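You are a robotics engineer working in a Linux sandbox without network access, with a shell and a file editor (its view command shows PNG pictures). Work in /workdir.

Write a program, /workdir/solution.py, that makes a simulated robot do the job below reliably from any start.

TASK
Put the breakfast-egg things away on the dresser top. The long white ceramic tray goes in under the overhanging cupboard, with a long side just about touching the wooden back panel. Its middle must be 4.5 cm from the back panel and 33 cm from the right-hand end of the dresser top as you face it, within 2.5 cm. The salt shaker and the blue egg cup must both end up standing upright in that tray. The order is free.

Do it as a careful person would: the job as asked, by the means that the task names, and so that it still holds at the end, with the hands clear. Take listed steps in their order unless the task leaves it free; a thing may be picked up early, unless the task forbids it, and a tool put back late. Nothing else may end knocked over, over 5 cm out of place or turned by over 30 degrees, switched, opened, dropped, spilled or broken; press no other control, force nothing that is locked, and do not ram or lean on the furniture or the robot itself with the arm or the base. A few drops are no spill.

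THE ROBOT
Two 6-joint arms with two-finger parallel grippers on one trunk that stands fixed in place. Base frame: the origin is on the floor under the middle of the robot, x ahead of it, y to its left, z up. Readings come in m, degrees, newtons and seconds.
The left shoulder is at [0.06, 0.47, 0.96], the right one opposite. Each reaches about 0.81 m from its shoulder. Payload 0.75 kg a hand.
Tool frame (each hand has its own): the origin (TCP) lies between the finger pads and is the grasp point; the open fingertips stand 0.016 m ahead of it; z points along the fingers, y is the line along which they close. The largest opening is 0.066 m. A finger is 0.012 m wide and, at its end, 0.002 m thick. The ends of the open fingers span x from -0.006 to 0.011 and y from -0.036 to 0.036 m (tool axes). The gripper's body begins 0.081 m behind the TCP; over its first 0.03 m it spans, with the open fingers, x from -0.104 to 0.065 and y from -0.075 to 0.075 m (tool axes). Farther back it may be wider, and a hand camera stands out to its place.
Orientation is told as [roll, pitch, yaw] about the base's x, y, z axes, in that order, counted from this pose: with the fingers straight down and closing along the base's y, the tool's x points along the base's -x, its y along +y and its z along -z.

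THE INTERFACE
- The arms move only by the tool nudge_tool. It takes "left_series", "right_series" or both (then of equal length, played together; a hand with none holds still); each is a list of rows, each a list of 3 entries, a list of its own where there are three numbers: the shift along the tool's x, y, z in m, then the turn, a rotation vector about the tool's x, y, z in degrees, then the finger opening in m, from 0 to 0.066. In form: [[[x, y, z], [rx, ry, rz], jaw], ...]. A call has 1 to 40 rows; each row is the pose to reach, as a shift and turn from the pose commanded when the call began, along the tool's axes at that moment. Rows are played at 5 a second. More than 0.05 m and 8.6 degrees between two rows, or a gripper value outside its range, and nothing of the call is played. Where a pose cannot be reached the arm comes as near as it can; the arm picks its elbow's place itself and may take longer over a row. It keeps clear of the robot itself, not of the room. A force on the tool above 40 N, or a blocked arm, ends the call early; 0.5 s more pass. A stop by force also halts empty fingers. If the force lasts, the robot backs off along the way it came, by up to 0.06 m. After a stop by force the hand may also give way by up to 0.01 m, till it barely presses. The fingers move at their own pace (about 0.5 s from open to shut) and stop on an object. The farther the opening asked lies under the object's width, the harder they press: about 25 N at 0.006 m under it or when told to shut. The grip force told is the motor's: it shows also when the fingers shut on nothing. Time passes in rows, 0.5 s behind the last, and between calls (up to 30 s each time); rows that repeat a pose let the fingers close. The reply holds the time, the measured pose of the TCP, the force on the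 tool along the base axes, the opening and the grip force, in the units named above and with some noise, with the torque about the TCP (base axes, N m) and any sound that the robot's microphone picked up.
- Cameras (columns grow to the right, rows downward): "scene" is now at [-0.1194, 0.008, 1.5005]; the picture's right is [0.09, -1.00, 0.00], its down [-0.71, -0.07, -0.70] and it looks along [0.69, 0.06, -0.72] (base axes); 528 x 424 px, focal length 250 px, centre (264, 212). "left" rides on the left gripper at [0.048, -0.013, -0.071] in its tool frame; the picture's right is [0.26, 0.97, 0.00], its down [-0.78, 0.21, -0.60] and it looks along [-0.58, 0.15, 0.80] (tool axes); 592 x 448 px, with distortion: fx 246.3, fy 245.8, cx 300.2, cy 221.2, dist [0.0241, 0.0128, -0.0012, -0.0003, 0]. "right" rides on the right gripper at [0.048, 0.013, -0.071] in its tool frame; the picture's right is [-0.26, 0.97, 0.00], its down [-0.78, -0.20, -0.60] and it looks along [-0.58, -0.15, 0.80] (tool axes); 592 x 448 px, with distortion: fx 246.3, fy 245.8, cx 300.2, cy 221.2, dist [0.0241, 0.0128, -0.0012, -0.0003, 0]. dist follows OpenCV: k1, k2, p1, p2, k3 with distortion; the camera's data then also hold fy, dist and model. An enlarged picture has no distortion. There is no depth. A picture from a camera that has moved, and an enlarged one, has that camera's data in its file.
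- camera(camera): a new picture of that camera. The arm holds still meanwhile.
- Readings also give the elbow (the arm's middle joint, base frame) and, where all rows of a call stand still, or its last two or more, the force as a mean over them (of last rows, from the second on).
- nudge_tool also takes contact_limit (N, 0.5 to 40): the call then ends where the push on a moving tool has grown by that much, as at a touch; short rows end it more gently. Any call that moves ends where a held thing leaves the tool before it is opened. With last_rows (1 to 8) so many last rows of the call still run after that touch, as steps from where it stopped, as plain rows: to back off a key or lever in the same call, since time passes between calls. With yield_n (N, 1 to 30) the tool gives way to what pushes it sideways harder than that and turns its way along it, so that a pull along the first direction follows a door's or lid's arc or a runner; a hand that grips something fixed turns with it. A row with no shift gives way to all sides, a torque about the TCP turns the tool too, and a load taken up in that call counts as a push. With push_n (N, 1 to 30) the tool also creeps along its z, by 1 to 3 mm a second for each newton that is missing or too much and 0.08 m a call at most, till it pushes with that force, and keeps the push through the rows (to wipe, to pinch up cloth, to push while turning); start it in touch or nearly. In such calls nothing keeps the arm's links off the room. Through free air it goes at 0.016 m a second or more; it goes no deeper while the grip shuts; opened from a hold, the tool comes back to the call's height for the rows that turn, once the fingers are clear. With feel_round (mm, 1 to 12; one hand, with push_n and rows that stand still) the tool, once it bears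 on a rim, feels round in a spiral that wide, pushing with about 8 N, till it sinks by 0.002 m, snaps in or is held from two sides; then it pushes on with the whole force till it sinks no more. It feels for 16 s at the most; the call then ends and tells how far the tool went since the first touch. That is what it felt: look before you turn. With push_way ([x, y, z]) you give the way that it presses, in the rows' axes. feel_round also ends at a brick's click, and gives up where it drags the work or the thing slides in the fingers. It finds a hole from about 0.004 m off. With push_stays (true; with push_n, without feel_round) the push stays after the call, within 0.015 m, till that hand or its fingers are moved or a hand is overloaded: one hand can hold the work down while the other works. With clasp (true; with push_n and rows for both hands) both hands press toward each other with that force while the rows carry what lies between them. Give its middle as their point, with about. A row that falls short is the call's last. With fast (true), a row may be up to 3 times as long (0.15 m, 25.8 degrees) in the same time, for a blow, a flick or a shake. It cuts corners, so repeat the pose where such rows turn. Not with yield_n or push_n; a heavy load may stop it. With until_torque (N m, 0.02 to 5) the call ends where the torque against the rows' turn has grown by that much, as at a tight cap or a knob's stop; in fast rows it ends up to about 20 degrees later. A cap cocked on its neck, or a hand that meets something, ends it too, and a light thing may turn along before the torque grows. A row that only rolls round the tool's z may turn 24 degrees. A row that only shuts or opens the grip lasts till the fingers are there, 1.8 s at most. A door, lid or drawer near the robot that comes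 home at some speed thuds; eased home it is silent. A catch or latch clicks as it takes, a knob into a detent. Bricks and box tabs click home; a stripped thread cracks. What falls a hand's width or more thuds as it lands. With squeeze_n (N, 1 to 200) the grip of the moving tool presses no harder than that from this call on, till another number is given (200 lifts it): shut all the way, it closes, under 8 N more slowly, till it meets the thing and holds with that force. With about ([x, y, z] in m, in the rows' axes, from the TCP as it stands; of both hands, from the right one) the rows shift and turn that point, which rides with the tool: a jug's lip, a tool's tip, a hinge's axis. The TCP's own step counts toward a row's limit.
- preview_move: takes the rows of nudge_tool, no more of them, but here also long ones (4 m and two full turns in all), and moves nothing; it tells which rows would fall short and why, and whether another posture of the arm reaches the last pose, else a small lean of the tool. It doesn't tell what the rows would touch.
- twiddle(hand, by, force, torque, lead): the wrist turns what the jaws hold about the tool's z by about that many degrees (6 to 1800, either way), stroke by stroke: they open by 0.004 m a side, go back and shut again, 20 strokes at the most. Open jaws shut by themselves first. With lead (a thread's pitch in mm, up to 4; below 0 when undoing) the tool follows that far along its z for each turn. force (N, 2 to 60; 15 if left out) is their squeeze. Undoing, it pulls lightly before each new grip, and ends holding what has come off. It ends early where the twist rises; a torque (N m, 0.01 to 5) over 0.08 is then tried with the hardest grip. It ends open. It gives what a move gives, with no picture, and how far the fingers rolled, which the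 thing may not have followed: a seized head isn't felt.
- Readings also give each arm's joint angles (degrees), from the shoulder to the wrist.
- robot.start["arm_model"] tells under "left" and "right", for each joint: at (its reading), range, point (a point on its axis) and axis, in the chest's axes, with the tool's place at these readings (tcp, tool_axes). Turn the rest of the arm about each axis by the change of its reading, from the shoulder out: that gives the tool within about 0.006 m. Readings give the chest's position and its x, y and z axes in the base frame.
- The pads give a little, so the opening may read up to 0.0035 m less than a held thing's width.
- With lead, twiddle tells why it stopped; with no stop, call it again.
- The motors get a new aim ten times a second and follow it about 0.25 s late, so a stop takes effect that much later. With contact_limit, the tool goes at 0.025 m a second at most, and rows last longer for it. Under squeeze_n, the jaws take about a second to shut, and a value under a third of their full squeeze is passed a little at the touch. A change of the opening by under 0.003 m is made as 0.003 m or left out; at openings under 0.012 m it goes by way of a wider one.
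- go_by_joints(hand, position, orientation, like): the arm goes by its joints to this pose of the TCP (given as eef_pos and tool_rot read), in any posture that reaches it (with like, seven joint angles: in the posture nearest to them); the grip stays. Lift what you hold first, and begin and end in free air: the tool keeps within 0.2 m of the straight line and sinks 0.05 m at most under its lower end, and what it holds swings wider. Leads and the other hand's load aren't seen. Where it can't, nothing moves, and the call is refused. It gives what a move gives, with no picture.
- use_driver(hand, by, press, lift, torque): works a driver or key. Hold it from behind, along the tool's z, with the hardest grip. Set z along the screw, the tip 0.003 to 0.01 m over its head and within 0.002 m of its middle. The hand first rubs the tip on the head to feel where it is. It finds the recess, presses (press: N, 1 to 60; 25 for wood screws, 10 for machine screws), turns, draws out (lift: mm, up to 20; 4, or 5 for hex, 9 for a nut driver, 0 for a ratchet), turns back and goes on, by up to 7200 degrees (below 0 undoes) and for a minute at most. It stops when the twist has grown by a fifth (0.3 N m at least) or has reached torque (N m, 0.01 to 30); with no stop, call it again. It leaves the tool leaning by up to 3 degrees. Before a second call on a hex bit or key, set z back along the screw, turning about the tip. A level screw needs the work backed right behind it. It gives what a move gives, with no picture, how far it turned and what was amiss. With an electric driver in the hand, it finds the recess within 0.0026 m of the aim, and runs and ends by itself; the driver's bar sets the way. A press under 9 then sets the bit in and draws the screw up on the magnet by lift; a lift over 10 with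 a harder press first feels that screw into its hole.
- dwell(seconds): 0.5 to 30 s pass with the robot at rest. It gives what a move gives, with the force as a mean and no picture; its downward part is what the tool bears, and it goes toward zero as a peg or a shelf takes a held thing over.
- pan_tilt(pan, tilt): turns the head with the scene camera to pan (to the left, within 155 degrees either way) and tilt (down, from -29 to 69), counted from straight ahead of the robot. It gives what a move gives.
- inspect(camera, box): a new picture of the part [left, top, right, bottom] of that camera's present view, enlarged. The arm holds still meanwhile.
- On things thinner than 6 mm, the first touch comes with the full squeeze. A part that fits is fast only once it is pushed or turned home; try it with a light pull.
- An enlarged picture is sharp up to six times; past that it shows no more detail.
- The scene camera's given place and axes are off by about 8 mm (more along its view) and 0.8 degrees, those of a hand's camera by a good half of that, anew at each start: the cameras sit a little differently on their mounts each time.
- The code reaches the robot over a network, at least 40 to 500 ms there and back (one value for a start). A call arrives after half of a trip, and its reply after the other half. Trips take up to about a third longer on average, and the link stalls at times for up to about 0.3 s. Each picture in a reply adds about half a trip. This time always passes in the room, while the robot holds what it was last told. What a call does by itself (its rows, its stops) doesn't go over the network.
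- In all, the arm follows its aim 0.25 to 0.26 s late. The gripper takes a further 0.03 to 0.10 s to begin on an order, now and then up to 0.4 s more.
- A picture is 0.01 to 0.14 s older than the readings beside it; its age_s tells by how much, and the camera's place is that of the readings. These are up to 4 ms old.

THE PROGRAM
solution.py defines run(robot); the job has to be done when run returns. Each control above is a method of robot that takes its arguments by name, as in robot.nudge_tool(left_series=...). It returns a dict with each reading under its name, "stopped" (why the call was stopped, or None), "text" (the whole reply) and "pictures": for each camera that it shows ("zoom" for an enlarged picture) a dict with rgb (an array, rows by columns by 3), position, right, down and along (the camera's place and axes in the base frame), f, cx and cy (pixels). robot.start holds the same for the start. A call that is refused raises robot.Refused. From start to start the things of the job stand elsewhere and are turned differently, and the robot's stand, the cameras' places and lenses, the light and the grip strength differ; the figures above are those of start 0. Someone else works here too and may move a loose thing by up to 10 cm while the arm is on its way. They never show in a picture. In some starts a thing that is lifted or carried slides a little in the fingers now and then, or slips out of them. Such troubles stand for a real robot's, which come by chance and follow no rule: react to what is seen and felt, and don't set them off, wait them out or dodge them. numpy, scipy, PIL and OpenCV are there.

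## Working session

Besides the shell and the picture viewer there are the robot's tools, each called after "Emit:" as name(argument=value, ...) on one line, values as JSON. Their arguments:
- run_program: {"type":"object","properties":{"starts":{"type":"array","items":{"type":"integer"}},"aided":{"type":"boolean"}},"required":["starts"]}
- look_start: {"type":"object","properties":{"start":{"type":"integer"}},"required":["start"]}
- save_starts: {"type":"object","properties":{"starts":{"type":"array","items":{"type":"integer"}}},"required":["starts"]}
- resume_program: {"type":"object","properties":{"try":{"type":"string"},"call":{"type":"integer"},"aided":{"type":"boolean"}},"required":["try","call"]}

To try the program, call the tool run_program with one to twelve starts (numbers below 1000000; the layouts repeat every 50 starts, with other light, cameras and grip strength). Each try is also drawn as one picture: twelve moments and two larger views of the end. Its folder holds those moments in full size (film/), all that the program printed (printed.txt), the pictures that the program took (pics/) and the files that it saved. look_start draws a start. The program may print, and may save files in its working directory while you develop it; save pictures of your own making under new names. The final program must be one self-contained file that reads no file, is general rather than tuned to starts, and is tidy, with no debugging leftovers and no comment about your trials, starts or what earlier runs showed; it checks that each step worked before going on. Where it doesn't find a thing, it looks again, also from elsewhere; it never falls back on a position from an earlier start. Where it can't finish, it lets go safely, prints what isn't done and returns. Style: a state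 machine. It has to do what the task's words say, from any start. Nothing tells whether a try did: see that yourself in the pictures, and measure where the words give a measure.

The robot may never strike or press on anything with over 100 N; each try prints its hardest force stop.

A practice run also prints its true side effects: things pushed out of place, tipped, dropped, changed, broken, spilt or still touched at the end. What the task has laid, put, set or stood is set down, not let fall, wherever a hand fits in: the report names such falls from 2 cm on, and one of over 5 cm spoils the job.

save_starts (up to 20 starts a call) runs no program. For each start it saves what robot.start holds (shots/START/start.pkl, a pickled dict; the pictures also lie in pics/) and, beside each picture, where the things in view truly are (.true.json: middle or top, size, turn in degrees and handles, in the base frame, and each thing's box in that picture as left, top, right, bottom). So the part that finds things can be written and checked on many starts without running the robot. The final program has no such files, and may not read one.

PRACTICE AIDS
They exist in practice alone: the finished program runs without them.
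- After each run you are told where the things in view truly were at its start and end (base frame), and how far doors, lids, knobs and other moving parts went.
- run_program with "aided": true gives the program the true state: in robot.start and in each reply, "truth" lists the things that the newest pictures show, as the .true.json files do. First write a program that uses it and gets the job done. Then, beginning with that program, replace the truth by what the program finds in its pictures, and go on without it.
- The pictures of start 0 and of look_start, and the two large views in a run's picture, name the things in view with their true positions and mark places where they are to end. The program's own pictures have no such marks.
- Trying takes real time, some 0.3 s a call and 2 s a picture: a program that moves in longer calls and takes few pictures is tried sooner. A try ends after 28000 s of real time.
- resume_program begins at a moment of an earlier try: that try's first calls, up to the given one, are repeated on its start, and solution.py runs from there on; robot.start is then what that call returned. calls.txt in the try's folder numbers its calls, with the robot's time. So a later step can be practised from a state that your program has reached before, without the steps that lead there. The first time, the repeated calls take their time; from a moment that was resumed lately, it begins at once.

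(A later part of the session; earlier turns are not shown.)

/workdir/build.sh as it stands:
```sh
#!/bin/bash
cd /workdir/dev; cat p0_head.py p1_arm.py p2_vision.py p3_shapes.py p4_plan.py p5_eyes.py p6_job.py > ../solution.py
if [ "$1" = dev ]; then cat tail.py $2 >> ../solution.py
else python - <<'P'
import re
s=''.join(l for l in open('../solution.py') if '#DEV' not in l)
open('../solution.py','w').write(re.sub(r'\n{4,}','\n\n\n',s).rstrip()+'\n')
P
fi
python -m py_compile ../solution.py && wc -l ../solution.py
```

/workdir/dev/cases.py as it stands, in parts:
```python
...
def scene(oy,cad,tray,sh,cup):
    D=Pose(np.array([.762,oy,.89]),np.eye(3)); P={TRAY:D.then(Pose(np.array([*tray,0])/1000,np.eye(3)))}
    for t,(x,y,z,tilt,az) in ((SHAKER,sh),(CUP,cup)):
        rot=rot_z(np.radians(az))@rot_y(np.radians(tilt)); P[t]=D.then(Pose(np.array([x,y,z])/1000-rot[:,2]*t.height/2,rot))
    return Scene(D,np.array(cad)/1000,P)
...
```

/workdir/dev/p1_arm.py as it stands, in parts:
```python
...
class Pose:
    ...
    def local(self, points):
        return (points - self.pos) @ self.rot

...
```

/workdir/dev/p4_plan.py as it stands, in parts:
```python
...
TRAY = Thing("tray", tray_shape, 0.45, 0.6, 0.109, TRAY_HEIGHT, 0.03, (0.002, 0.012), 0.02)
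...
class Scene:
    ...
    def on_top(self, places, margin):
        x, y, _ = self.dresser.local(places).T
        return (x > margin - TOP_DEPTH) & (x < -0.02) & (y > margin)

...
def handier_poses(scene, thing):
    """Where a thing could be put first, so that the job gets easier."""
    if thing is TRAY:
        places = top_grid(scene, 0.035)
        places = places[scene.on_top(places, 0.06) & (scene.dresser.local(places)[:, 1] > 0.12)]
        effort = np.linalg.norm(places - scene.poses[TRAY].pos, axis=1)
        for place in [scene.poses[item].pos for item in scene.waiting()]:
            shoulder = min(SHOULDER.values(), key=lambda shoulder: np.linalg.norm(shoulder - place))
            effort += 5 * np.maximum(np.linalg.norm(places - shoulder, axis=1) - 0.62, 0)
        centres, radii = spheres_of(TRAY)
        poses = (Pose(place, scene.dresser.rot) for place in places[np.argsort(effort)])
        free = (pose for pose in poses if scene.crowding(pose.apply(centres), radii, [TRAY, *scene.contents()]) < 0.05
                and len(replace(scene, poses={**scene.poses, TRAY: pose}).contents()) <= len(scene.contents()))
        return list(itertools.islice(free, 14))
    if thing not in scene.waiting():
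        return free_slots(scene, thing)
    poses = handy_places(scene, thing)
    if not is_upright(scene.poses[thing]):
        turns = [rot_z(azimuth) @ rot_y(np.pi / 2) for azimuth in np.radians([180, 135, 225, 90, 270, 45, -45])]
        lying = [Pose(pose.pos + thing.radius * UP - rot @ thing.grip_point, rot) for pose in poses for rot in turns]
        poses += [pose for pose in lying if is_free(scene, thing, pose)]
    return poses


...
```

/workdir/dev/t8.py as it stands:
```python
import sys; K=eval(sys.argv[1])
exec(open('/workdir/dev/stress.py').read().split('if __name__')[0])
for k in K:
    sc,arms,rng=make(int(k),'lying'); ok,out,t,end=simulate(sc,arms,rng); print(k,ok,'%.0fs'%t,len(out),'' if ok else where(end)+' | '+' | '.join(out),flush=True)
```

Emit:
run_program(starts=[74,128,129,130,131,133], aided=true)

```text
start 74: the program ran to its end; ended at 736 s after 495 calls; force stops 0; side effects: none; picture: runs/032_start74/film.png
truly, at the start (base frame, m): boiled potato dish middle [0.467, 0.166, 0.902], turned 0.0 degrees; dresser top top [0.536, 0.45, 0.89], turned -90.0 degrees; salt shaker middle [0.419, 0.019, 0.934], turned 142.0 degrees; egg cup middle [0.555, -0.035, 0.916], turned -32.0 degrees; right dresser drawer middle [0.476, 0.15, 0.774], slid to 0.0 (shut 0.0, open 0.272); wine glass middle [0.601, 0.183, 1.334], turned -103.0 degrees; wine glass middle [0.601, 0.292, 1.334], turned -104.0 degrees; wine glass middle [0.598, 0.082, 1.334], turned -77.0 degrees; wine glass middle [0.598, 0.39, 1.334], turned -95.0 degrees; wine glass middle [0.602, -0.018, 1.334], turned -81.0 degrees; tea caddy lid middle [0.697, 0.48, 0.995], turned to -0.0 degrees (shut 0.0, open 100.0)
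truly, at the end (base frame, m): boiled potato dish middle [0.723, 0.157, 0.902], turned 0.0 degrees; dresser top top [0.536, 0.45, 0.89], turned -90.0 degrees; salt shaker middle [0.723, 0.101, 0.939], turned 124.0 degrees; egg cup middle [0.726, 0.183, 0.921], turned -51.0 degrees; green coffee cup middle [0.591, 0.61, 1.292], turned -91.0 degrees; tea caddy lid middle [0.697, 0.48, 0.995], turned to -0.0 degrees (shut 0.0, open 100.0); wine glass middle [0.598, 0.39, 1.334], turned -95.0 degrees; left dresser drawer middle [0.476, 0.75, 0.774], slid to 0.0 (shut 0.0, open 0.272); pasta caddy lid middle [0.697, 0.63, 1.015], turned to -0.0 degrees (shut 0.0, open 100.0)
truly, parts that move: right dresser drawer slides from 0 (shut) to 272 (open) mm: 0 at the start, 0 to 0 on the way, 0 at the end; tea caddy lid turns from 0 (shut) to 100 (open) degrees: -0 at the start, -0 to -0 on the way, -0 at the end; left dresser drawer slides from 0 (shut) to 272 (open) mm: 0 at the start, 0 to 0 on the way, 0 at the end; pasta caddy lid turns from 0 (shut) to 100 (open) degrees: -0 at the start, -0 to -0 on the way, -0 at the end
CARRY: the salt shaker is not in the fingers
The tray is in its place, with the salt shaker and the egg cup standing in it.

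start 128: the program ran to its end; ended at 369 s after 261 calls; force stops 0; side effects: none; picture: runs/032_start128/film.png
truly, at the start (base frame, m): boiled potato dish middle [0.489, 0.032, 0.902], turned 0.0 degrees; dresser top top [0.536, 0.4, 0.89], turned -90.0 degrees; salt shaker middle [0.382, -0.025, 0.934], turned 71.0 degrees; egg cup middle [0.544, -0.139, 0.916], turned 154.0 degrees; right dresser drawer middle [0.476, 0.1, 0.774], slid to 0.0 (shut 0.0, open 0.272); wine glass middle [0.601, 0.132, 1.334], turned -103.0 degrees; wine glass middle [0.601, 0.242, 1.334], turned -104.0 degrees; wine glass middle [0.598, 0.032, 1.334], turned -77.0 degrees; wine glass middle [0.602, -0.068, 1.334], turned -81.0 degrees; tea caddy lid middle [0.647, 0.378, 0.995], turned to -0.0 degrees (shut 0.0, open 100.0); wine glass middle [0.598, 0.34, 1.334], turned -95.0 degrees; tea caddy middle [0.65, 0.378, 0.94], turned -90.0 degrees
truly, at the end (base frame, m): boiled potato dish middle [0.72, 0.104, 0.902], turned 0.0 degrees; dresser top top [0.536, 0.4, 0.89], turned -90.0 degrees; salt shaker middle [0.72, 0.13, 0.939], turned 83.0 degrees; egg cup middle [0.72, 0.051, 0.921], turned 173.0 degrees; pasta caddy lid middle [0.647, 0.528, 1.015], turned to -0.0 degrees (shut 0.0, open 100.0); green coffee cup middle [0.592, 0.56, 1.292], turned -91.0 degrees; pasta caddy middle [0.65, 0.528, 0.95], turned -90.0 degrees; tea caddy lid middle [0.647, 0.378, 0.995], turned to -0.0 degrees (shut 0.0, open 100.0); left dresser drawer middle [0.476, 0.7, 0.774], slid to 0.0 (shut 0.0, open 0.272); sugar caddy lid middle [0.648, 0.678, 0.995], turned to -0.0 degrees (shut 0.0, open 100.0); tea caddy middle [0.65, 0.378, 0.94], turned -90.0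 degrees; sugar caddy middle [0.65, 0.678, 0.94], turned -90.0 degrees
truly, parts that move: right dresser drawer slides from 0 (shut) to 272 (open) mm: 0 at the start, 0 to 0 on the way, 0 at the end; tea caddy lid turns from 0 (shut) to 100 (open) degrees: -0 at the start, -0 to -0 on the way, -0 at the end; pasta caddy lid turns from 0 (shut) to 100 (open) degrees: -0 at the start, -0 to -0 on the way, -0 at the end; left dresser drawer slides from 0 (shut) to 272 (open) mm: 0 at the start, 0 to 0 on the way, 0 at the end; sugar caddy lid turns from 0 (shut) to 100 (open) degrees: -0 at the start, -0 to -0 on the way, -0 at the end
CARRY: the egg cup is not in the fingers
The tray is in its place, with the salt shaker and the egg cup standing in it.

start 129: the program ran to its end; ended at 436 s after 293 calls; force stops 0; side effects: none; picture: runs/032_start129/film.png
truly, at the start (base frame, m): boiled potato dish middle [0.449, 0.172, 0.902], turned 0.0 degrees; dresser top top [0.536, 0.4, 0.89], turned -90.0 degrees; salt shaker middle [0.475, -0.08, 0.934], turned -25.0 degrees; egg cup middle [0.557, -0.151, 0.916], turned -121.0 degrees; left dresser drawer middle [0.476, 0.7, 0.774], slid to 0.0 (shut 0.0, open 0.272); flour caddy lid middle [0.648, 0.843, 1.045], turned to -0.0 degrees (shut 0.0, open 100.0); sugar caddy lid middle [0.648, 0.693, 0.995], turned to -0.0 degrees (shut 0.0, open 100.0); flour caddy middle [0.65, 0.843, 0.965], turned -90.0 degrees; sugar caddy middle [0.65, 0.693, 0.94], turned -90.0 degrees; saucer middle [0.634, 0.699, 1.274], turned -93.0 degrees; saucer middle [0.634, 0.699, 1.281], turned -93.0 degrees; saucer middle [0.634, 0.699, 1.288], turned -93.0 degrees; saucer middle [0.634, 0.699, 1.295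], turned -93.0 degrees; green coffee cup middle [0.592, 0.56, 1.292], turned -91.0 degrees; wine glass middle [0.602, -0.068, 1.334], turned -81.0 degrees; pasta caddy lid middle [0.647, 0.543, 1.015], turned to -0.0 degrees (shut 0.0, open 100.0)
truly, at the end (base frame, m): boiled potato dish middle [0.723, 0.107, 0.902], turned 0.0 degrees; dresser top top [0.536, 0.4, 0.89], turned -90.0 degrees; salt shaker middle [0.722, 0.131, 0.939], turned 5.0 degrees; egg cup middle [0.73, 0.051, 0.921], turned -70.0 degrees; pasta caddy lid middle [0.647, 0.543, 1.015], turned to -0.0 degrees (shut 0.0, open 100.0); green coffee cup middle [0.592, 0.56, 1.292], turned -91.0 degrees; tea caddy lid middle [0.647, 0.393, 0.995], turned to -0.0 degrees (shut 0.0, open 100.0); pasta caddy middle [0.65, 0.543, 0.95], turned -90.0 degrees; left dresser drawer middle [0.476, 0.7, 0.774], slid to 0.0 (shut 0.0, open 0.272); sugar caddy lid middle [0.648, 0.693, 0.995], turned to -0.0 degrees (shut 0.0, open 100.0); tea caddy middle [0.65, 0.393, 0.94], turned -90.0 degrees
truly, parts that move: left dresser drawer slides from 0 (shut) to 272 (open) mm: 0 at the start, 0 to 0 on the way, 0 at the end; flour caddy lid turns from 0 (shut) to 100 (open) degrees: -0 at the start, -0 to -0 on the way, -0 at the end; sugar caddy lid turns from 0 (shut) to 100 (open) degrees: -0 at the start, -0 to -0 on the way, -0 at the end; pasta caddy lid turns from 0 (shut) to 100 (open) degrees: -0 at the start, -0 to -0 on the way, -0 at the end; tea caddy lid turns from 0 (shut) to 100 (open) degrees: -0 at the start, -0 to -0 on the way, -0 at the end; right dresser drawer slides from 0 (shut) to 272 (open) mm: 0 at the start, 0 to 0 on the way, 0 at the end
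CARRY: the salt shaker is not in the fingers
The tray is in its place, with the salt shaker and the egg cup standing in it.

start 130: the program ran to its end; ended at 371 s after 248 calls; force stops 0; side effects: none; picture: runs/032_start130/film.png
truly, at the start (base frame, m): boiled potato dish middle [0.469, 0.194, 0.902], turned 0.0 degrees; dresser top top [0.536, 0.45, 0.89], turned -90.0 degrees; salt shaker middle [0.5, -0.018, 0.934], turned -10.0 degrees; egg cup middle [0.359, -0.076, 0.916], turned 171.0 degrees; right dresser drawer middle [0.476, 0.15, 0.774], slid to 0.0 (shut 0.0, open 0.272); wine glass middle [0.601, 0.182, 1.334], turned -103.0 degrees; wine glass middle [0.598, 0.082, 1.334], turned -77.0 degrees; wine glass middle [0.601, 0.292, 1.334], turned -104.0 degrees; wine glass middle [0.602, -0.018, 1.334], turned -81.0 degrees; wine glass middle [0.598, 0.39, 1.334], turned -95.0 degrees
truly, at the end (base frame, m): boiled potato dish middle [0.723, 0.156, 0.902], turned 0.0 degrees; dresser top top [0.536, 0.45, 0.89], turned -90.0 degrees; salt shaker middle [0.724, 0.099, 0.939], turned -2.0 degrees; egg cup middle [0.725, 0.18, 0.921], turned -70.0 degrees; tea caddy lid middle [0.647, 0.506, 0.995], turned to -0.0 degrees (shut 0.0, open 100.0); green coffee cup middle [0.592, 0.61, 1.292], turned -91.0 degrees; pasta caddy lid middle [0.647, 0.656, 1.015], turned to -0.0 degrees (shut 0.0, open 100.0); tea caddy middle [0.65, 0.506, 0.94], turned -90.0 degrees; pasta caddy middle [0.65, 0.656, 0.95], turned -90.0 degrees; left dresser drawer middle [0.476, 0.75, 0.774], slid to 0.0 (shut 0.0, open 0.272); wine glass middle [0.598, 0.39, 1.334], turned -95.0 degrees
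truly, parts that move: right dresser drawer slides from 0 (shut) to 272 (open) mm: 0 at the start, 0 to 0 on the way, 0 at the end; tea caddy lid turns from 0 (shut) to 100 (open) degrees: -0 at the start, -0 to -0 on the way, -0 at the end; pasta caddy lid turns from 0 (shut) to 100 (open) degrees: -0 at the start, -0 to -0 on the way, -0 at the end; left dresser drawer slides from 0 (shut) to 272 (open) mm: 0 at the start, 0 to 0 on the way, 0 at the end
CARRY: the egg cup is not in the fingers
The tray is in its place, with the salt shaker and the egg cup standing in it.

start 131: the program ran to its end; ended at 314 s after 226 calls; force stops 0; side effects: none; picture: runs/032_start131/film.png
truly, at the start (base frame, m): boiled potato dish middle [0.484, 0.096, 0.902], turned 0.0 degrees; dresser top top [0.536, 0.4, 0.89], turned -90.0 degrees; salt shaker middle [0.347, 0.004, 0.934], turned 163.0 degrees; egg cup middle [0.43, -0.135, 0.916], turned 110.0 degrees; wine glass middle [0.601, 0.133, 1.334], turned -103.0 degrees; wine glass middle [0.601, 0.242, 1.334], turned -104.0 degrees; wine glass middle [0.598, 0.032, 1.334], turned -77.0 degrees; wine glass middle [0.598, 0.34, 1.334], turned -95.0 degrees; right dresser drawer middle [0.476, 0.1, 0.774], slid to 0.0 (shut 0.0, open 0.272); wine glass middle [0.602, -0.068, 1.334], turned -81.0 degrees
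truly, at the end (base frame, m): boiled potato dish middle [0.723, 0.107, 0.902], turned 0.0 degrees; dresser top top [0.536, 0.4, 0.89], turned -90.0 degrees; salt shaker middle [0.725, 0.134, 0.939], turned -179.0 degrees; egg cup middle [0.723, 0.052, 0.921], turned 139.0 degrees; green coffee cup middle [0.591, 0.56, 1.292], turned -91.0 degrees; left dresser drawer middle [0.476, 0.7, 0.774], slid to 0.0 (shut 0.0, open 0.272); pasta caddy lid middle [0.686, 0.58, 1.015], turned to -0.0 degrees (shut 0.0, open 100.0); tea caddy lid middle [0.686, 0.43, 0.995], turned to -0.0 degrees (shut 0.0, open 100.0); pasta caddy middle [0.689, 0.58, 0.95], turned -90.0 degrees
truly, parts that move: right dresser drawer slides from 0 (shut) to 272 (open) mm: 0 at the start, 0 to 0 on the way, 0 at the end; left dresser drawer slides from 0 (shut) to 272 (open) mm: 0 at the start, 0 to 0 on the way, 0 at the end; pasta caddy lid turns from 0 (shut) to 100 (open) degrees: -0 at the start, -0 to -0 on the way, -0 at the end; tea caddy lid turns from 0 (shut) to 100 (open) degrees: -0 at the start, -0 to -0 on the way, -0 at the end
CARRY: the egg cup is not in the fingers
CARRY: the right arm was stopped in row 6 (right hand): the held thing left the tool; the commanded pose is now the measured one
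The tray is in its place, with the salt shaker and the egg cup standing in it.

start 133: the program ran to its end; ended at 1185 s after 698 calls; force stops 0; side effects: none; picture: runs/032_start133/film.png
truly, at the start (base frame, m): boiled potato dish middle [0.376, 0.102, 0.902], turned 0.0 degrees; dresser top top [0.536, 0.4, 0.89], turned -90.0 degrees; salt shaker middle [0.454, -0.095, 0.934], turned 20.0 degrees; egg cup middle [0.537, -0.097, 0.916], turned -91.0 degrees; wine glass middle [0.601, 0.132, 1.334], turned -103.0 degrees; wine glass middle [0.598, 0.032, 1.334], turned -77.0 degrees; right dresser drawer middle [0.476, 0.1, 0.774], slid to 0.0 (shut 0.0, open 0.272); wine glass middle [0.602, -0.068, 1.334], turned -81.0 degrees; wine glass middle [0.601, 0.242, 1.334], turned -104.0 degrees
truly, at the end (base frame, m): boiled potato dish middle [0.723, 0.109, 0.902], turned 0.0 degrees; dresser top top [0.536, 0.4, 0.89], turned -90.0 degrees; salt shaker middle [0.725, 0.053, 0.939], turned 176.0 degrees; egg cup middle [0.725, 0.138, 0.921], turned -93.0 degrees; pasta caddy lid middle [0.647, 0.527, 1.015], turned to -0.0 degrees (shut 0.0, open 100.0); green coffee cup middle [0.592, 0.56, 1.292], turned -91.0 degrees; pasta caddy middle [0.65, 0.527, 0.95], turned -90.0 degrees; left dresser drawer middle [0.476, 0.7, 0.774], slid to 0.0 (shut 0.0, open 0.272); tea caddy lid middle [0.647, 0.377, 0.995], turned to -0.0 degrees (shut 0.0, open 100.0); sugar caddy lid middle [0.648, 0.677, 0.995], turned to -0.0 degrees (shut 0.0, open 100.0); tea caddy middle [0.65, 0.377, 0.94], turned -90.0 degrees; sugar caddy middle [0.65, 0.677, 0.94], turned -90.0 degrees
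truly, parts that move: right dresser drawer slides from 0 (shut) to 272 (open) mm: 0 at the start, 0 to 0 on the way, 0 at the end; pasta caddy lid turns from 0 (shut) to 100 (open) degrees: -0 at the start, -0 to -0 on the way, -0 at the end; left dresser drawer slides from 0 (shut) to 272 (open) mm: 0 at the start, 0 to 0 on the way, 0 at the end; tea caddy lid turns from 0 (shut) to 100 (open) degrees: -0 at the start, -0 to -0 on the way, -0 at the end; sugar caddy lid turns from 0 (shut) to 100 (open) degrees: -0 at the start, -0 to -0 on the way, -0 at the end
CARRY: the salt shaker is not in the fingers
APPROACH: the hand does not see the egg cup where it was
The hand does not see the tray where it was.
The hand does not see the tray where it was.
The tray is in its place, with the salt shaker and the egg cup standing in it.
```

```bash
cd /workdir; python res.py 032 | cut -c1-330; grep "PLAN\|SETBACK\|  = \|REJECTED\|TOPP" runs/032_start133/dev.txt | awk '/= tray/{t=$4" "$5; next} /= salt/{s=$5" "$6" "$8" "$9; next} /= egg/{c=$5" "$6" "$8; next} {print $0, "| tray",t,"salt",s,"cup",c}' | cut -c1-190
```

```text
start74 sal/l58 tra/l45 tra/l45 egg/r50 sal/r40 tra/r52 tra/r52 tra/r52 tra/r52 tra/r45 sal/l42 tra/l40 | q t0.54 s0.34 c0.65 h0.35 cal0.55 chi3 F28 | tray(-45.4,330.2,0.2) sal(-2,-56) egg(4,26) 722.2
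start128 sal/l50 egg/r50 tra/l52 egg/r49 egg/r55 tra/l40 tra/l40 | q t0.70 s0.40 c0.35 h0.33 cal0.57 chi4 F31 | tray(-48.7,326.4,-0.9) sal(-2,28) egg(1,-52) 367.4
start129 sal/l42 egg/r34 sal/r43 tra/l52 sal/l43 tra/l40 | q t0.64 s0.39 c0.44 h0.30 cal0.53 chi5 F29 | tray(-46.0,330.7,0.1) sal(-2,24) egg(8,-56) 434.7
start130 sal/l50 egg/l58 egg/l63 egg/r48 egg/l58 tra/l40 | q t0.68 s0.42 c0.50 h0.45 cal0.53 chi2 F30 | tray(-46.0,327.5,0.2) sal(1,-57) egg(4,24) 353.8
start131 sal/l50 egg/r50 egg/r49 SETBACK egg/r49 egg/r55 tra/l40 | q t0.72 s0.42 c0.39 h0.31 cal0.57 chi3 F34 | tray(-45.4,330.5,-0.0) sal(1,26) egg(1,-54) 313.8
start133 sal/l42 tra/l45 tra/l45 tra/l45 tra/l45 tra/l45 egg/r70 REJECTED SETBACK tra/l45 egg/r42 tra/l52 tra/l52 tra/l52 tra/l52 tra/l52 sal/r72 tra/r52 sal/r60 REJECTED REROUTE sal/r25 REJECTED REROUTE sal/r25 sal/r50 tra/l40 | q t0.50 s0.36 c0.05 h0.39 cal0.51 chi36 F32 | tray(-45.5,330.5,-0.6) sal(-0,-55) egg(3,30) 1183.0
  12.0   PLAN salt shaker/l p42 az-51>-18 n4 [364.2 129.9 895.0] c1.3 cpu7 | tray [-389.1 324.8 salt [-312.5 128.1 tilt0 yaw0.1 cup [-228.9 125.6 tilt0
  66.3 TOPPLED salt shaker | tray [-389.1 324.8 salt [-312.5 128.1 tilt0 yaw0.1 cup [-228.9 125.6 tilt0
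  74.8   PLAN tray/l p45 az-91>-90 n2 [398.2 39.0 890.0] c0.9 cpu7 | tray [-389.8 324.5 salt [-383.2 251.8 tilt79 yaw-26.5 cup [-229.4 126.0 tilt0
 135.7   PLAN tray/l p45 az-90>-90 n2 [398.1 -66.0 890.0] c1.0 cpu13 | tray [-354.3 259.1 salt [-344.6 187.0 tilt77 yaw-26.5 cup [-229.4 126.0 tilt0
 204.7   PLAN tray/l p45 az-90>-90 n2 [398.0 -101.0 890.0] c0.8 cpu8 | tray [-355.0 154.7 salt [-347.2 82.8 tilt78 yaw-27.2 cup [-229.3 126.1 tilt0
 265.6   PLAN tray/l p45 az-90>-90 n2 [398.0 -101.0 890.0] c0.8 cpu9 | tray [-354.0 122.7 salt [-344.7 50.1 tilt78 yaw-27.1 cup [-229.3 126.0 tilt0
 325.6   PLAN tray/l p45 az-89>-90 n2 [398.0 -101.0 890.0] c0.8 cpu9 | tray [-354.3 121.8 salt [-344.9 48.3 tilt78 yaw-27.5 cup [-229.4 126.0 tilt0
 383.6   PLAN egg cup/r p70 az24>20 n4 [397.0 -72.2 895.0] c1.3 cpu27 | tray [-355.9 122.8 salt [-346.2 48.6 tilt78 yaw-27.6 cup [-229.4 126.0 tilt0
 434.2   #167 align cup q0.05 s1.00 chi2.7 REJECTED | tray [-355.9 122.8 salt [-346.2 48.6 tilt78 yaw-27.6 cup [-229.4 126.0 tilt0
 434.2 SETBACK the hand does not see the egg cup where it was | tray [-355.9 122.8 salt [-346.2 48.6 tilt78 yaw-27.6 cup [-229.4 126.0 tilt0
 443.0   PLAN tray/l p45 az-89>-90 n2 [398.0 -101.0 890.0] c0.8 cpu13 | tray [-355.8 123.0 salt [-346.1 48.6 tilt78 yaw-27.9 cup [-161.2 123.3 tilt0
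 508.5   PLAN egg cup/r p42 az-5>-11 n4 [398.2 -74.4 895.0] c1.8 cpu33 | tray [-354.6 120.6 salt [-346.5 46.5 tilt79 yaw-28.5 cup [-161.5 123.4 tilt0
 607.1   PLAN tray/l p52 az-90>-90 n2 [398.0 -101.0 890.0] c1.5 cpu4 | tray [-354.7 120.5 salt [-345.5 46.4 tilt78 yaw-28.2 cup [-350.8 148.8 tilt0
 661.5   PLAN tray/l p52 az-90>-90 n2 [398.0 -101.0 890.0] c1.5 cpu3 | tray [-355.0 122.1 salt [-345.6 47.5 tilt78 yaw-28.4 cup [-351.6 150.4 tilt0
 712.8   PLAN tray/l p52 az-90>-90 n2 [398.0 -101.0 890.0] c1.5 cpu4 | tray [-354.1 122.2 salt [-345.8 47.7 tilt79 yaw-28.5 cup [-350.9 150.6 tilt0
 765.2   PLAN tray/l p52 az-90>-90 n2 [398.0 -101.0 890.0] c1.7 cpu3 | tray [-353.4 121.3 salt [-344.5 47.1 tilt78 yaw-28.2 cup [-351.4 150.2 tilt0
 815.3   PLAN tray/l p52 az-89>-90 n2 [398.0 -101.0 890.0] c1.9 cpu3 | tray [-354.2 123.8 salt [-345.7 49.6 tilt79 yaw-28.0 cup [-352.8 153.5 tilt0
 866.1   PLAN salt shaker/r p72 az-82>45 n4 [543.3 -181.5 911.0] c6.1 cpu14 | tray [-354.3 120.4 salt [-345.8 46.8 tilt79 yaw-27.8 cup [-353.1 150.5 tilt0
 951.8   PLAN tray/r p52 az1>-0 n2 [398.1 -31.0 890.0] c1.1 cpu2 | tray [-354.1 120.3 salt [-245.3 70.0 tilt91 yaw-46.1 cup [-352.5 150.5 tilt0
 999.8   PLAN salt shaker/r p60 az-19>63 n5 [399.6 -88.5 895.0] c2.4 cpu0 | tray [-352.9 188.5 salt [-245.3 69.9 tilt91 yaw-46.3 cup [-351.4 218.5 tilt0
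1057.9   #441 align tray q0.67 s0.32 chi35.2 REJECTED | tray [-352.9 188.5 salt [-245.3 69.9 tilt91 yaw-46.3 cup [-351.4 218.5 tilt0
1057.9   PLAN salt shaker/r p25 az63>63 n3 [399.7 -88.6 895.0] c0.4 cpu0 | tray [-352.9 188.5 salt [-245.3 69.9 tilt91 yaw-46.3 cup [-351.4 218.5 tilt0
1061.3   #444 align tray q0.67 s0.32 chi35.5 REJECTED | tray [-352.9 188.5 salt [-245.3 69.9 tilt91 yaw-46.3 cup [-351.4 218.5 tilt0
1061.3   PLAN salt shaker/r p25 az63>55 n4 [478.0 -116.1 890.0] c1.3 cpu0 | tray [-352.9 188.5 salt [-245.3 69.9 tilt91 yaw-46.3 cup [-351.4 218.5 tilt0
1086.0   PLAN salt shaker/r p50 az24>33 n4 [399.1 -88.4 895.0] c0.8 cpu0 | tray [-353.4 188.6 salt [-271.9 90.8 tilt0 yaw0.1 cup [-351.3 218.4 tilt0
1128.8   PLAN tray/l p40 az-1>-0 n3 [708.3 108.6 890.0] c3.4 cpu0 | tray [-353.2 188.5 salt [-352.9 133.0 tilt0 yaw0.1 cup [-351.6 218.5 tilt0
```

```bash
cd /workdir/dev; export OMP_NUM_THREADS=1; python - <<'P'
def sub(p,old,new):
    s=open(p).read(); assert s.count(old)==1,(p,old); open(p,'w').write(s.replace(old,new))
p='p4_plan.py'
sub(p,'''        places = places[scene.on_top(places, 0.06) & (scene.dresser.local(places)[:, 1] > 0.12)]
        effort = np.linalg.norm(places - scene.poses[TRAY].pos, axis=1)
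''','''        effort = np.linalg.norm(places - scene.poses[TRAY].pos, axis=1)
        usable = scene.on_top(places, 0.06) & (scene.dresser.local(places)[:, 1] > 0.12) & (effort > 0.02)
        places, effort = places[usable], effort[usable]
''')
P
(timeout 570 python stress.py plain 'range(100,160)' > /tmp/a 2>&1 &  timeout 570 python stress.py moved 'range(100,150)' > /tmp/b 2>&1; wait); cat /tmp/a /tmp/b
```

```text
plain failed 0 of 60 moves [ 0  0  0 48 12] time mean 9 max 34
moved failed 0 of 50 moves [ 0  0  0 37 13] time mean 11 max 54
```

```bash
cd /workdir/dev; export OMP_NUM_THREADS=1; sed -i "s/make(int(k),'lying')/make(int(k),sys.argv[2] if len(sys.argv)>2 else 'lying')/" t8.py; (python t8.py 'range(0,50)' > /tmp/a 2>&1 &  python t8.py 'range(0,30)' intray > /tmp/b 2>&1; wait); grep -c True /tmp/a /tmp/b; grep -hv True /tmp/a /tmp/b; awk '{print $4}' /tmp/a /tmp/b | sort | uniq -c
```

```text
Still running in the background as job /tmp/bash_jobs.1000/33a62d68a73b (pid 10483).
```

```bash
cat /tmp/bash_jobs.1000/33a62d68a73b/stdout; sort -k3 -n /tmp/a /tmp/b | tail -3 | cut -c1-40
```

```text
/tmp/a:50
/tmp/b:29
15 False 4s 0 tra(-186,308,y0) sal(-176,381) egg(-186,334) oy-0.22 | 
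      1 0
     11 1
      6 2
     24 3
     30 4
      7 5
      1 7
15 True 79s 4 
6 True 79s 5 
28 True 101s 4 
```

```bash
cd /workdir; ./build.sh; awk 'length>120' solution.py; python - <<'P'
import ast,re,collections
src=open('/workdir/solution.py').read(); tree=ast.parse(src)
names=set()
for n in ast.walk(tree):
    if isinstance(n,(ast.FunctionDef,ast.ClassDef)): names.add(n.name)
    if isinstance(n,ast.Assign):
        for t in n.targets:
            for x in ast.walk(t):
                if isinstance(x,ast.Name): names.add(x.id)
                if isinstance(x,ast.Attribute): names.add(x.attr)
    if isinstance(n,(ast.Import,ast.ImportFrom)):
        for a in n.names: names.add(a.asname or a.name)
    if isinstance(n,ast.arg): names.add(n.arg)
print('used once:',[n for n in names if len(re.findall(r'\b%s\b'%n,src))<2])
# unused locals/args
for f in ast.walk(tree):
    if isinstance(f,ast.FunctionDef):
        st={x.id for x in ast.walk(f) if isinstance(x,ast.Name) and isinstance(x.ctx,ast.Store)}|{a.arg for a in f.args.args}
        ld={x.id for x in ast.walk(f) if isinstance(x,ast.Name) and isinstance(x.ctx,ast.Load)}
        u=st-ld-{'_','self'}
        if u: print(f.name,u)
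P
grep -n -i "truth\|debug\|open(\|pickle\|trial\|\bstart [0-9]\|#DEV" solution.py; grep -n "#" solution.py | grep -v "^[0-9]*:# ---" | cut -c1-170; cp solution.py final_candidate1.py
```

```text
1650 ../solution.py
used once: ['report', 'recover', 'reroute', 'search', 'survey', 'choose', 'carry', 'approach', 'release', 'set_down', 'confirm']
dresser_shape {'eye'}
418:    A cloud of trial poses is drawn together round its best members, on ever sharper pictures.
422:    def poses_of(trials):
423:        steps = trials @ spread.T
433:            trials = mean + random.standard_normal((count, 6)) @ np.linalg.cholesky(covariance).T
434:            merit = mean_score(score(poses_of(trials))) - 0.004 * (trials**2).sum(axis=1)
435:            elite = trials[np.argsort(-merit)[:25]]
51:# Arms
59:# How far off the six joints' zeros, the shoulder's place and the fingers' place in the hand may be
164:        self.failed_poses = []  # where taking a thing did not work
195:        self.doubt[6:9, 6:9] += 0.001**2 * np.eye(3)  # the head places each thing a little differently
275:# Pictures: a thing is found by laying the edges of its shape over the edges in a picture
401:    quality: float  # how well the visible edges match, up to 1
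402:    shown: float  # the share of the edges that is in view
403:    merit: float  # both in one figure, to rank sightings by
475:# Shapes: each gives the edges that show from an eye, in the thing's own frame
523:    if away < 0.018 + 0.3 * max(eye[2] - 0.088, -eye[2]):  # seen from an end, it shows that end and its outline
561:    lines = [[[-0.16, 0.005, 0], [-0.38, 0.005, 0]],  # the right-hand end of the top
562:             [[-0.178, 0.0245, 0.3], [-0.178, 0.0245, 0.03]],  # both front edges of the side panel
564:             [[0, 0.45, 0], [0, 0.05, 0]],  # the foot of the back panel
565:             [[-0.4355, 0.02, 0], [-0.4355, 0.45, 0]],  # both sides of the gleam on the front edge
571:# The scene, and the planning of moves in it
574:GOAL = np.array([-0.045, 0.33, 0.0])  # the tray's middle in the dresser's frame
575:SLOTS = (0.026, -0.056)  # where along the tray an item is stood
578:SAFE_HEIGHT = TOP + 0.125  # fingers up here pass over everything that is to be put away
579:HOPELESS = 20.0  # the cost put on a move for which no way is found
592:    likely: float  # qualities of a sighting that may be the thing, and that surely is
597:    gaps: tuple  # the least and the most that the fingers read when they hold it
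599:    profile: np.ndarray = None  # radii and heights, if it is round
682:    caddies: np.ndarray  # the front right corner of their row, in the dresser's frame
778:    grip: Pose  # the tool in the thing's frame
779:    opening: float  # of the fingers as they come to the thing
780:    route: list  # the thing's poses, from where it is taken to where it is left
825:    if is_cramped(scene, thing):  # it may have to be taken with the very tips of fingers that open less
1018:# Looking with the head and the hands
1022:WIDE, CLOSE = 0.36, 0.13  # half the height of what an enlarged picture shows
1097:    if 0 < tilt < 90:  # only the tray's wall can prop an item up
1264:        if np.linalg.norm(pivot - thing.grip_point) < 0.07:  # shaded by the hand, or lying half behind the tray's wall
1297:# The job, as a state machine
1301:HEAD_AIMS = ((4, 38), (-10, 42), (16, 36))  # pan and tilt; each time the dresser is looked for, the next
1302:LOOKOUTS = ((0.24, 0.18, 15), (0.38, 0.32, 55))  # a searching hand's place ahead and aside, and its turn inward
1342:        self.held = None  # the held item's pose in the tool's frame, as the hand's camera sees it
1343:        self.held_gap = None  # the fingers' gap at the last look; the items taper, so a slide changes it
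1344:        self.setbacks = []  # the states in which they came
1479:        leeway = 0.009 + 0.004 * self.missed_slots  # a thing that stops high at every place is held lower than it seems
1540:    # What the states share
```

```bash
cd /workdir; sed -i 's/A cloud of trial poses/A cloud of candidate poses/; s/\btrials\b/samples/g' dev/p2_vision.py; ./build.sh; awk 'length>120' solution.py; cp solution.py final_candidate1.py; md5sum solution.py
```

```text
1650 ../solution.py
f5c4c6285378ad233f6f384fa5ad6a56  solution.py
```

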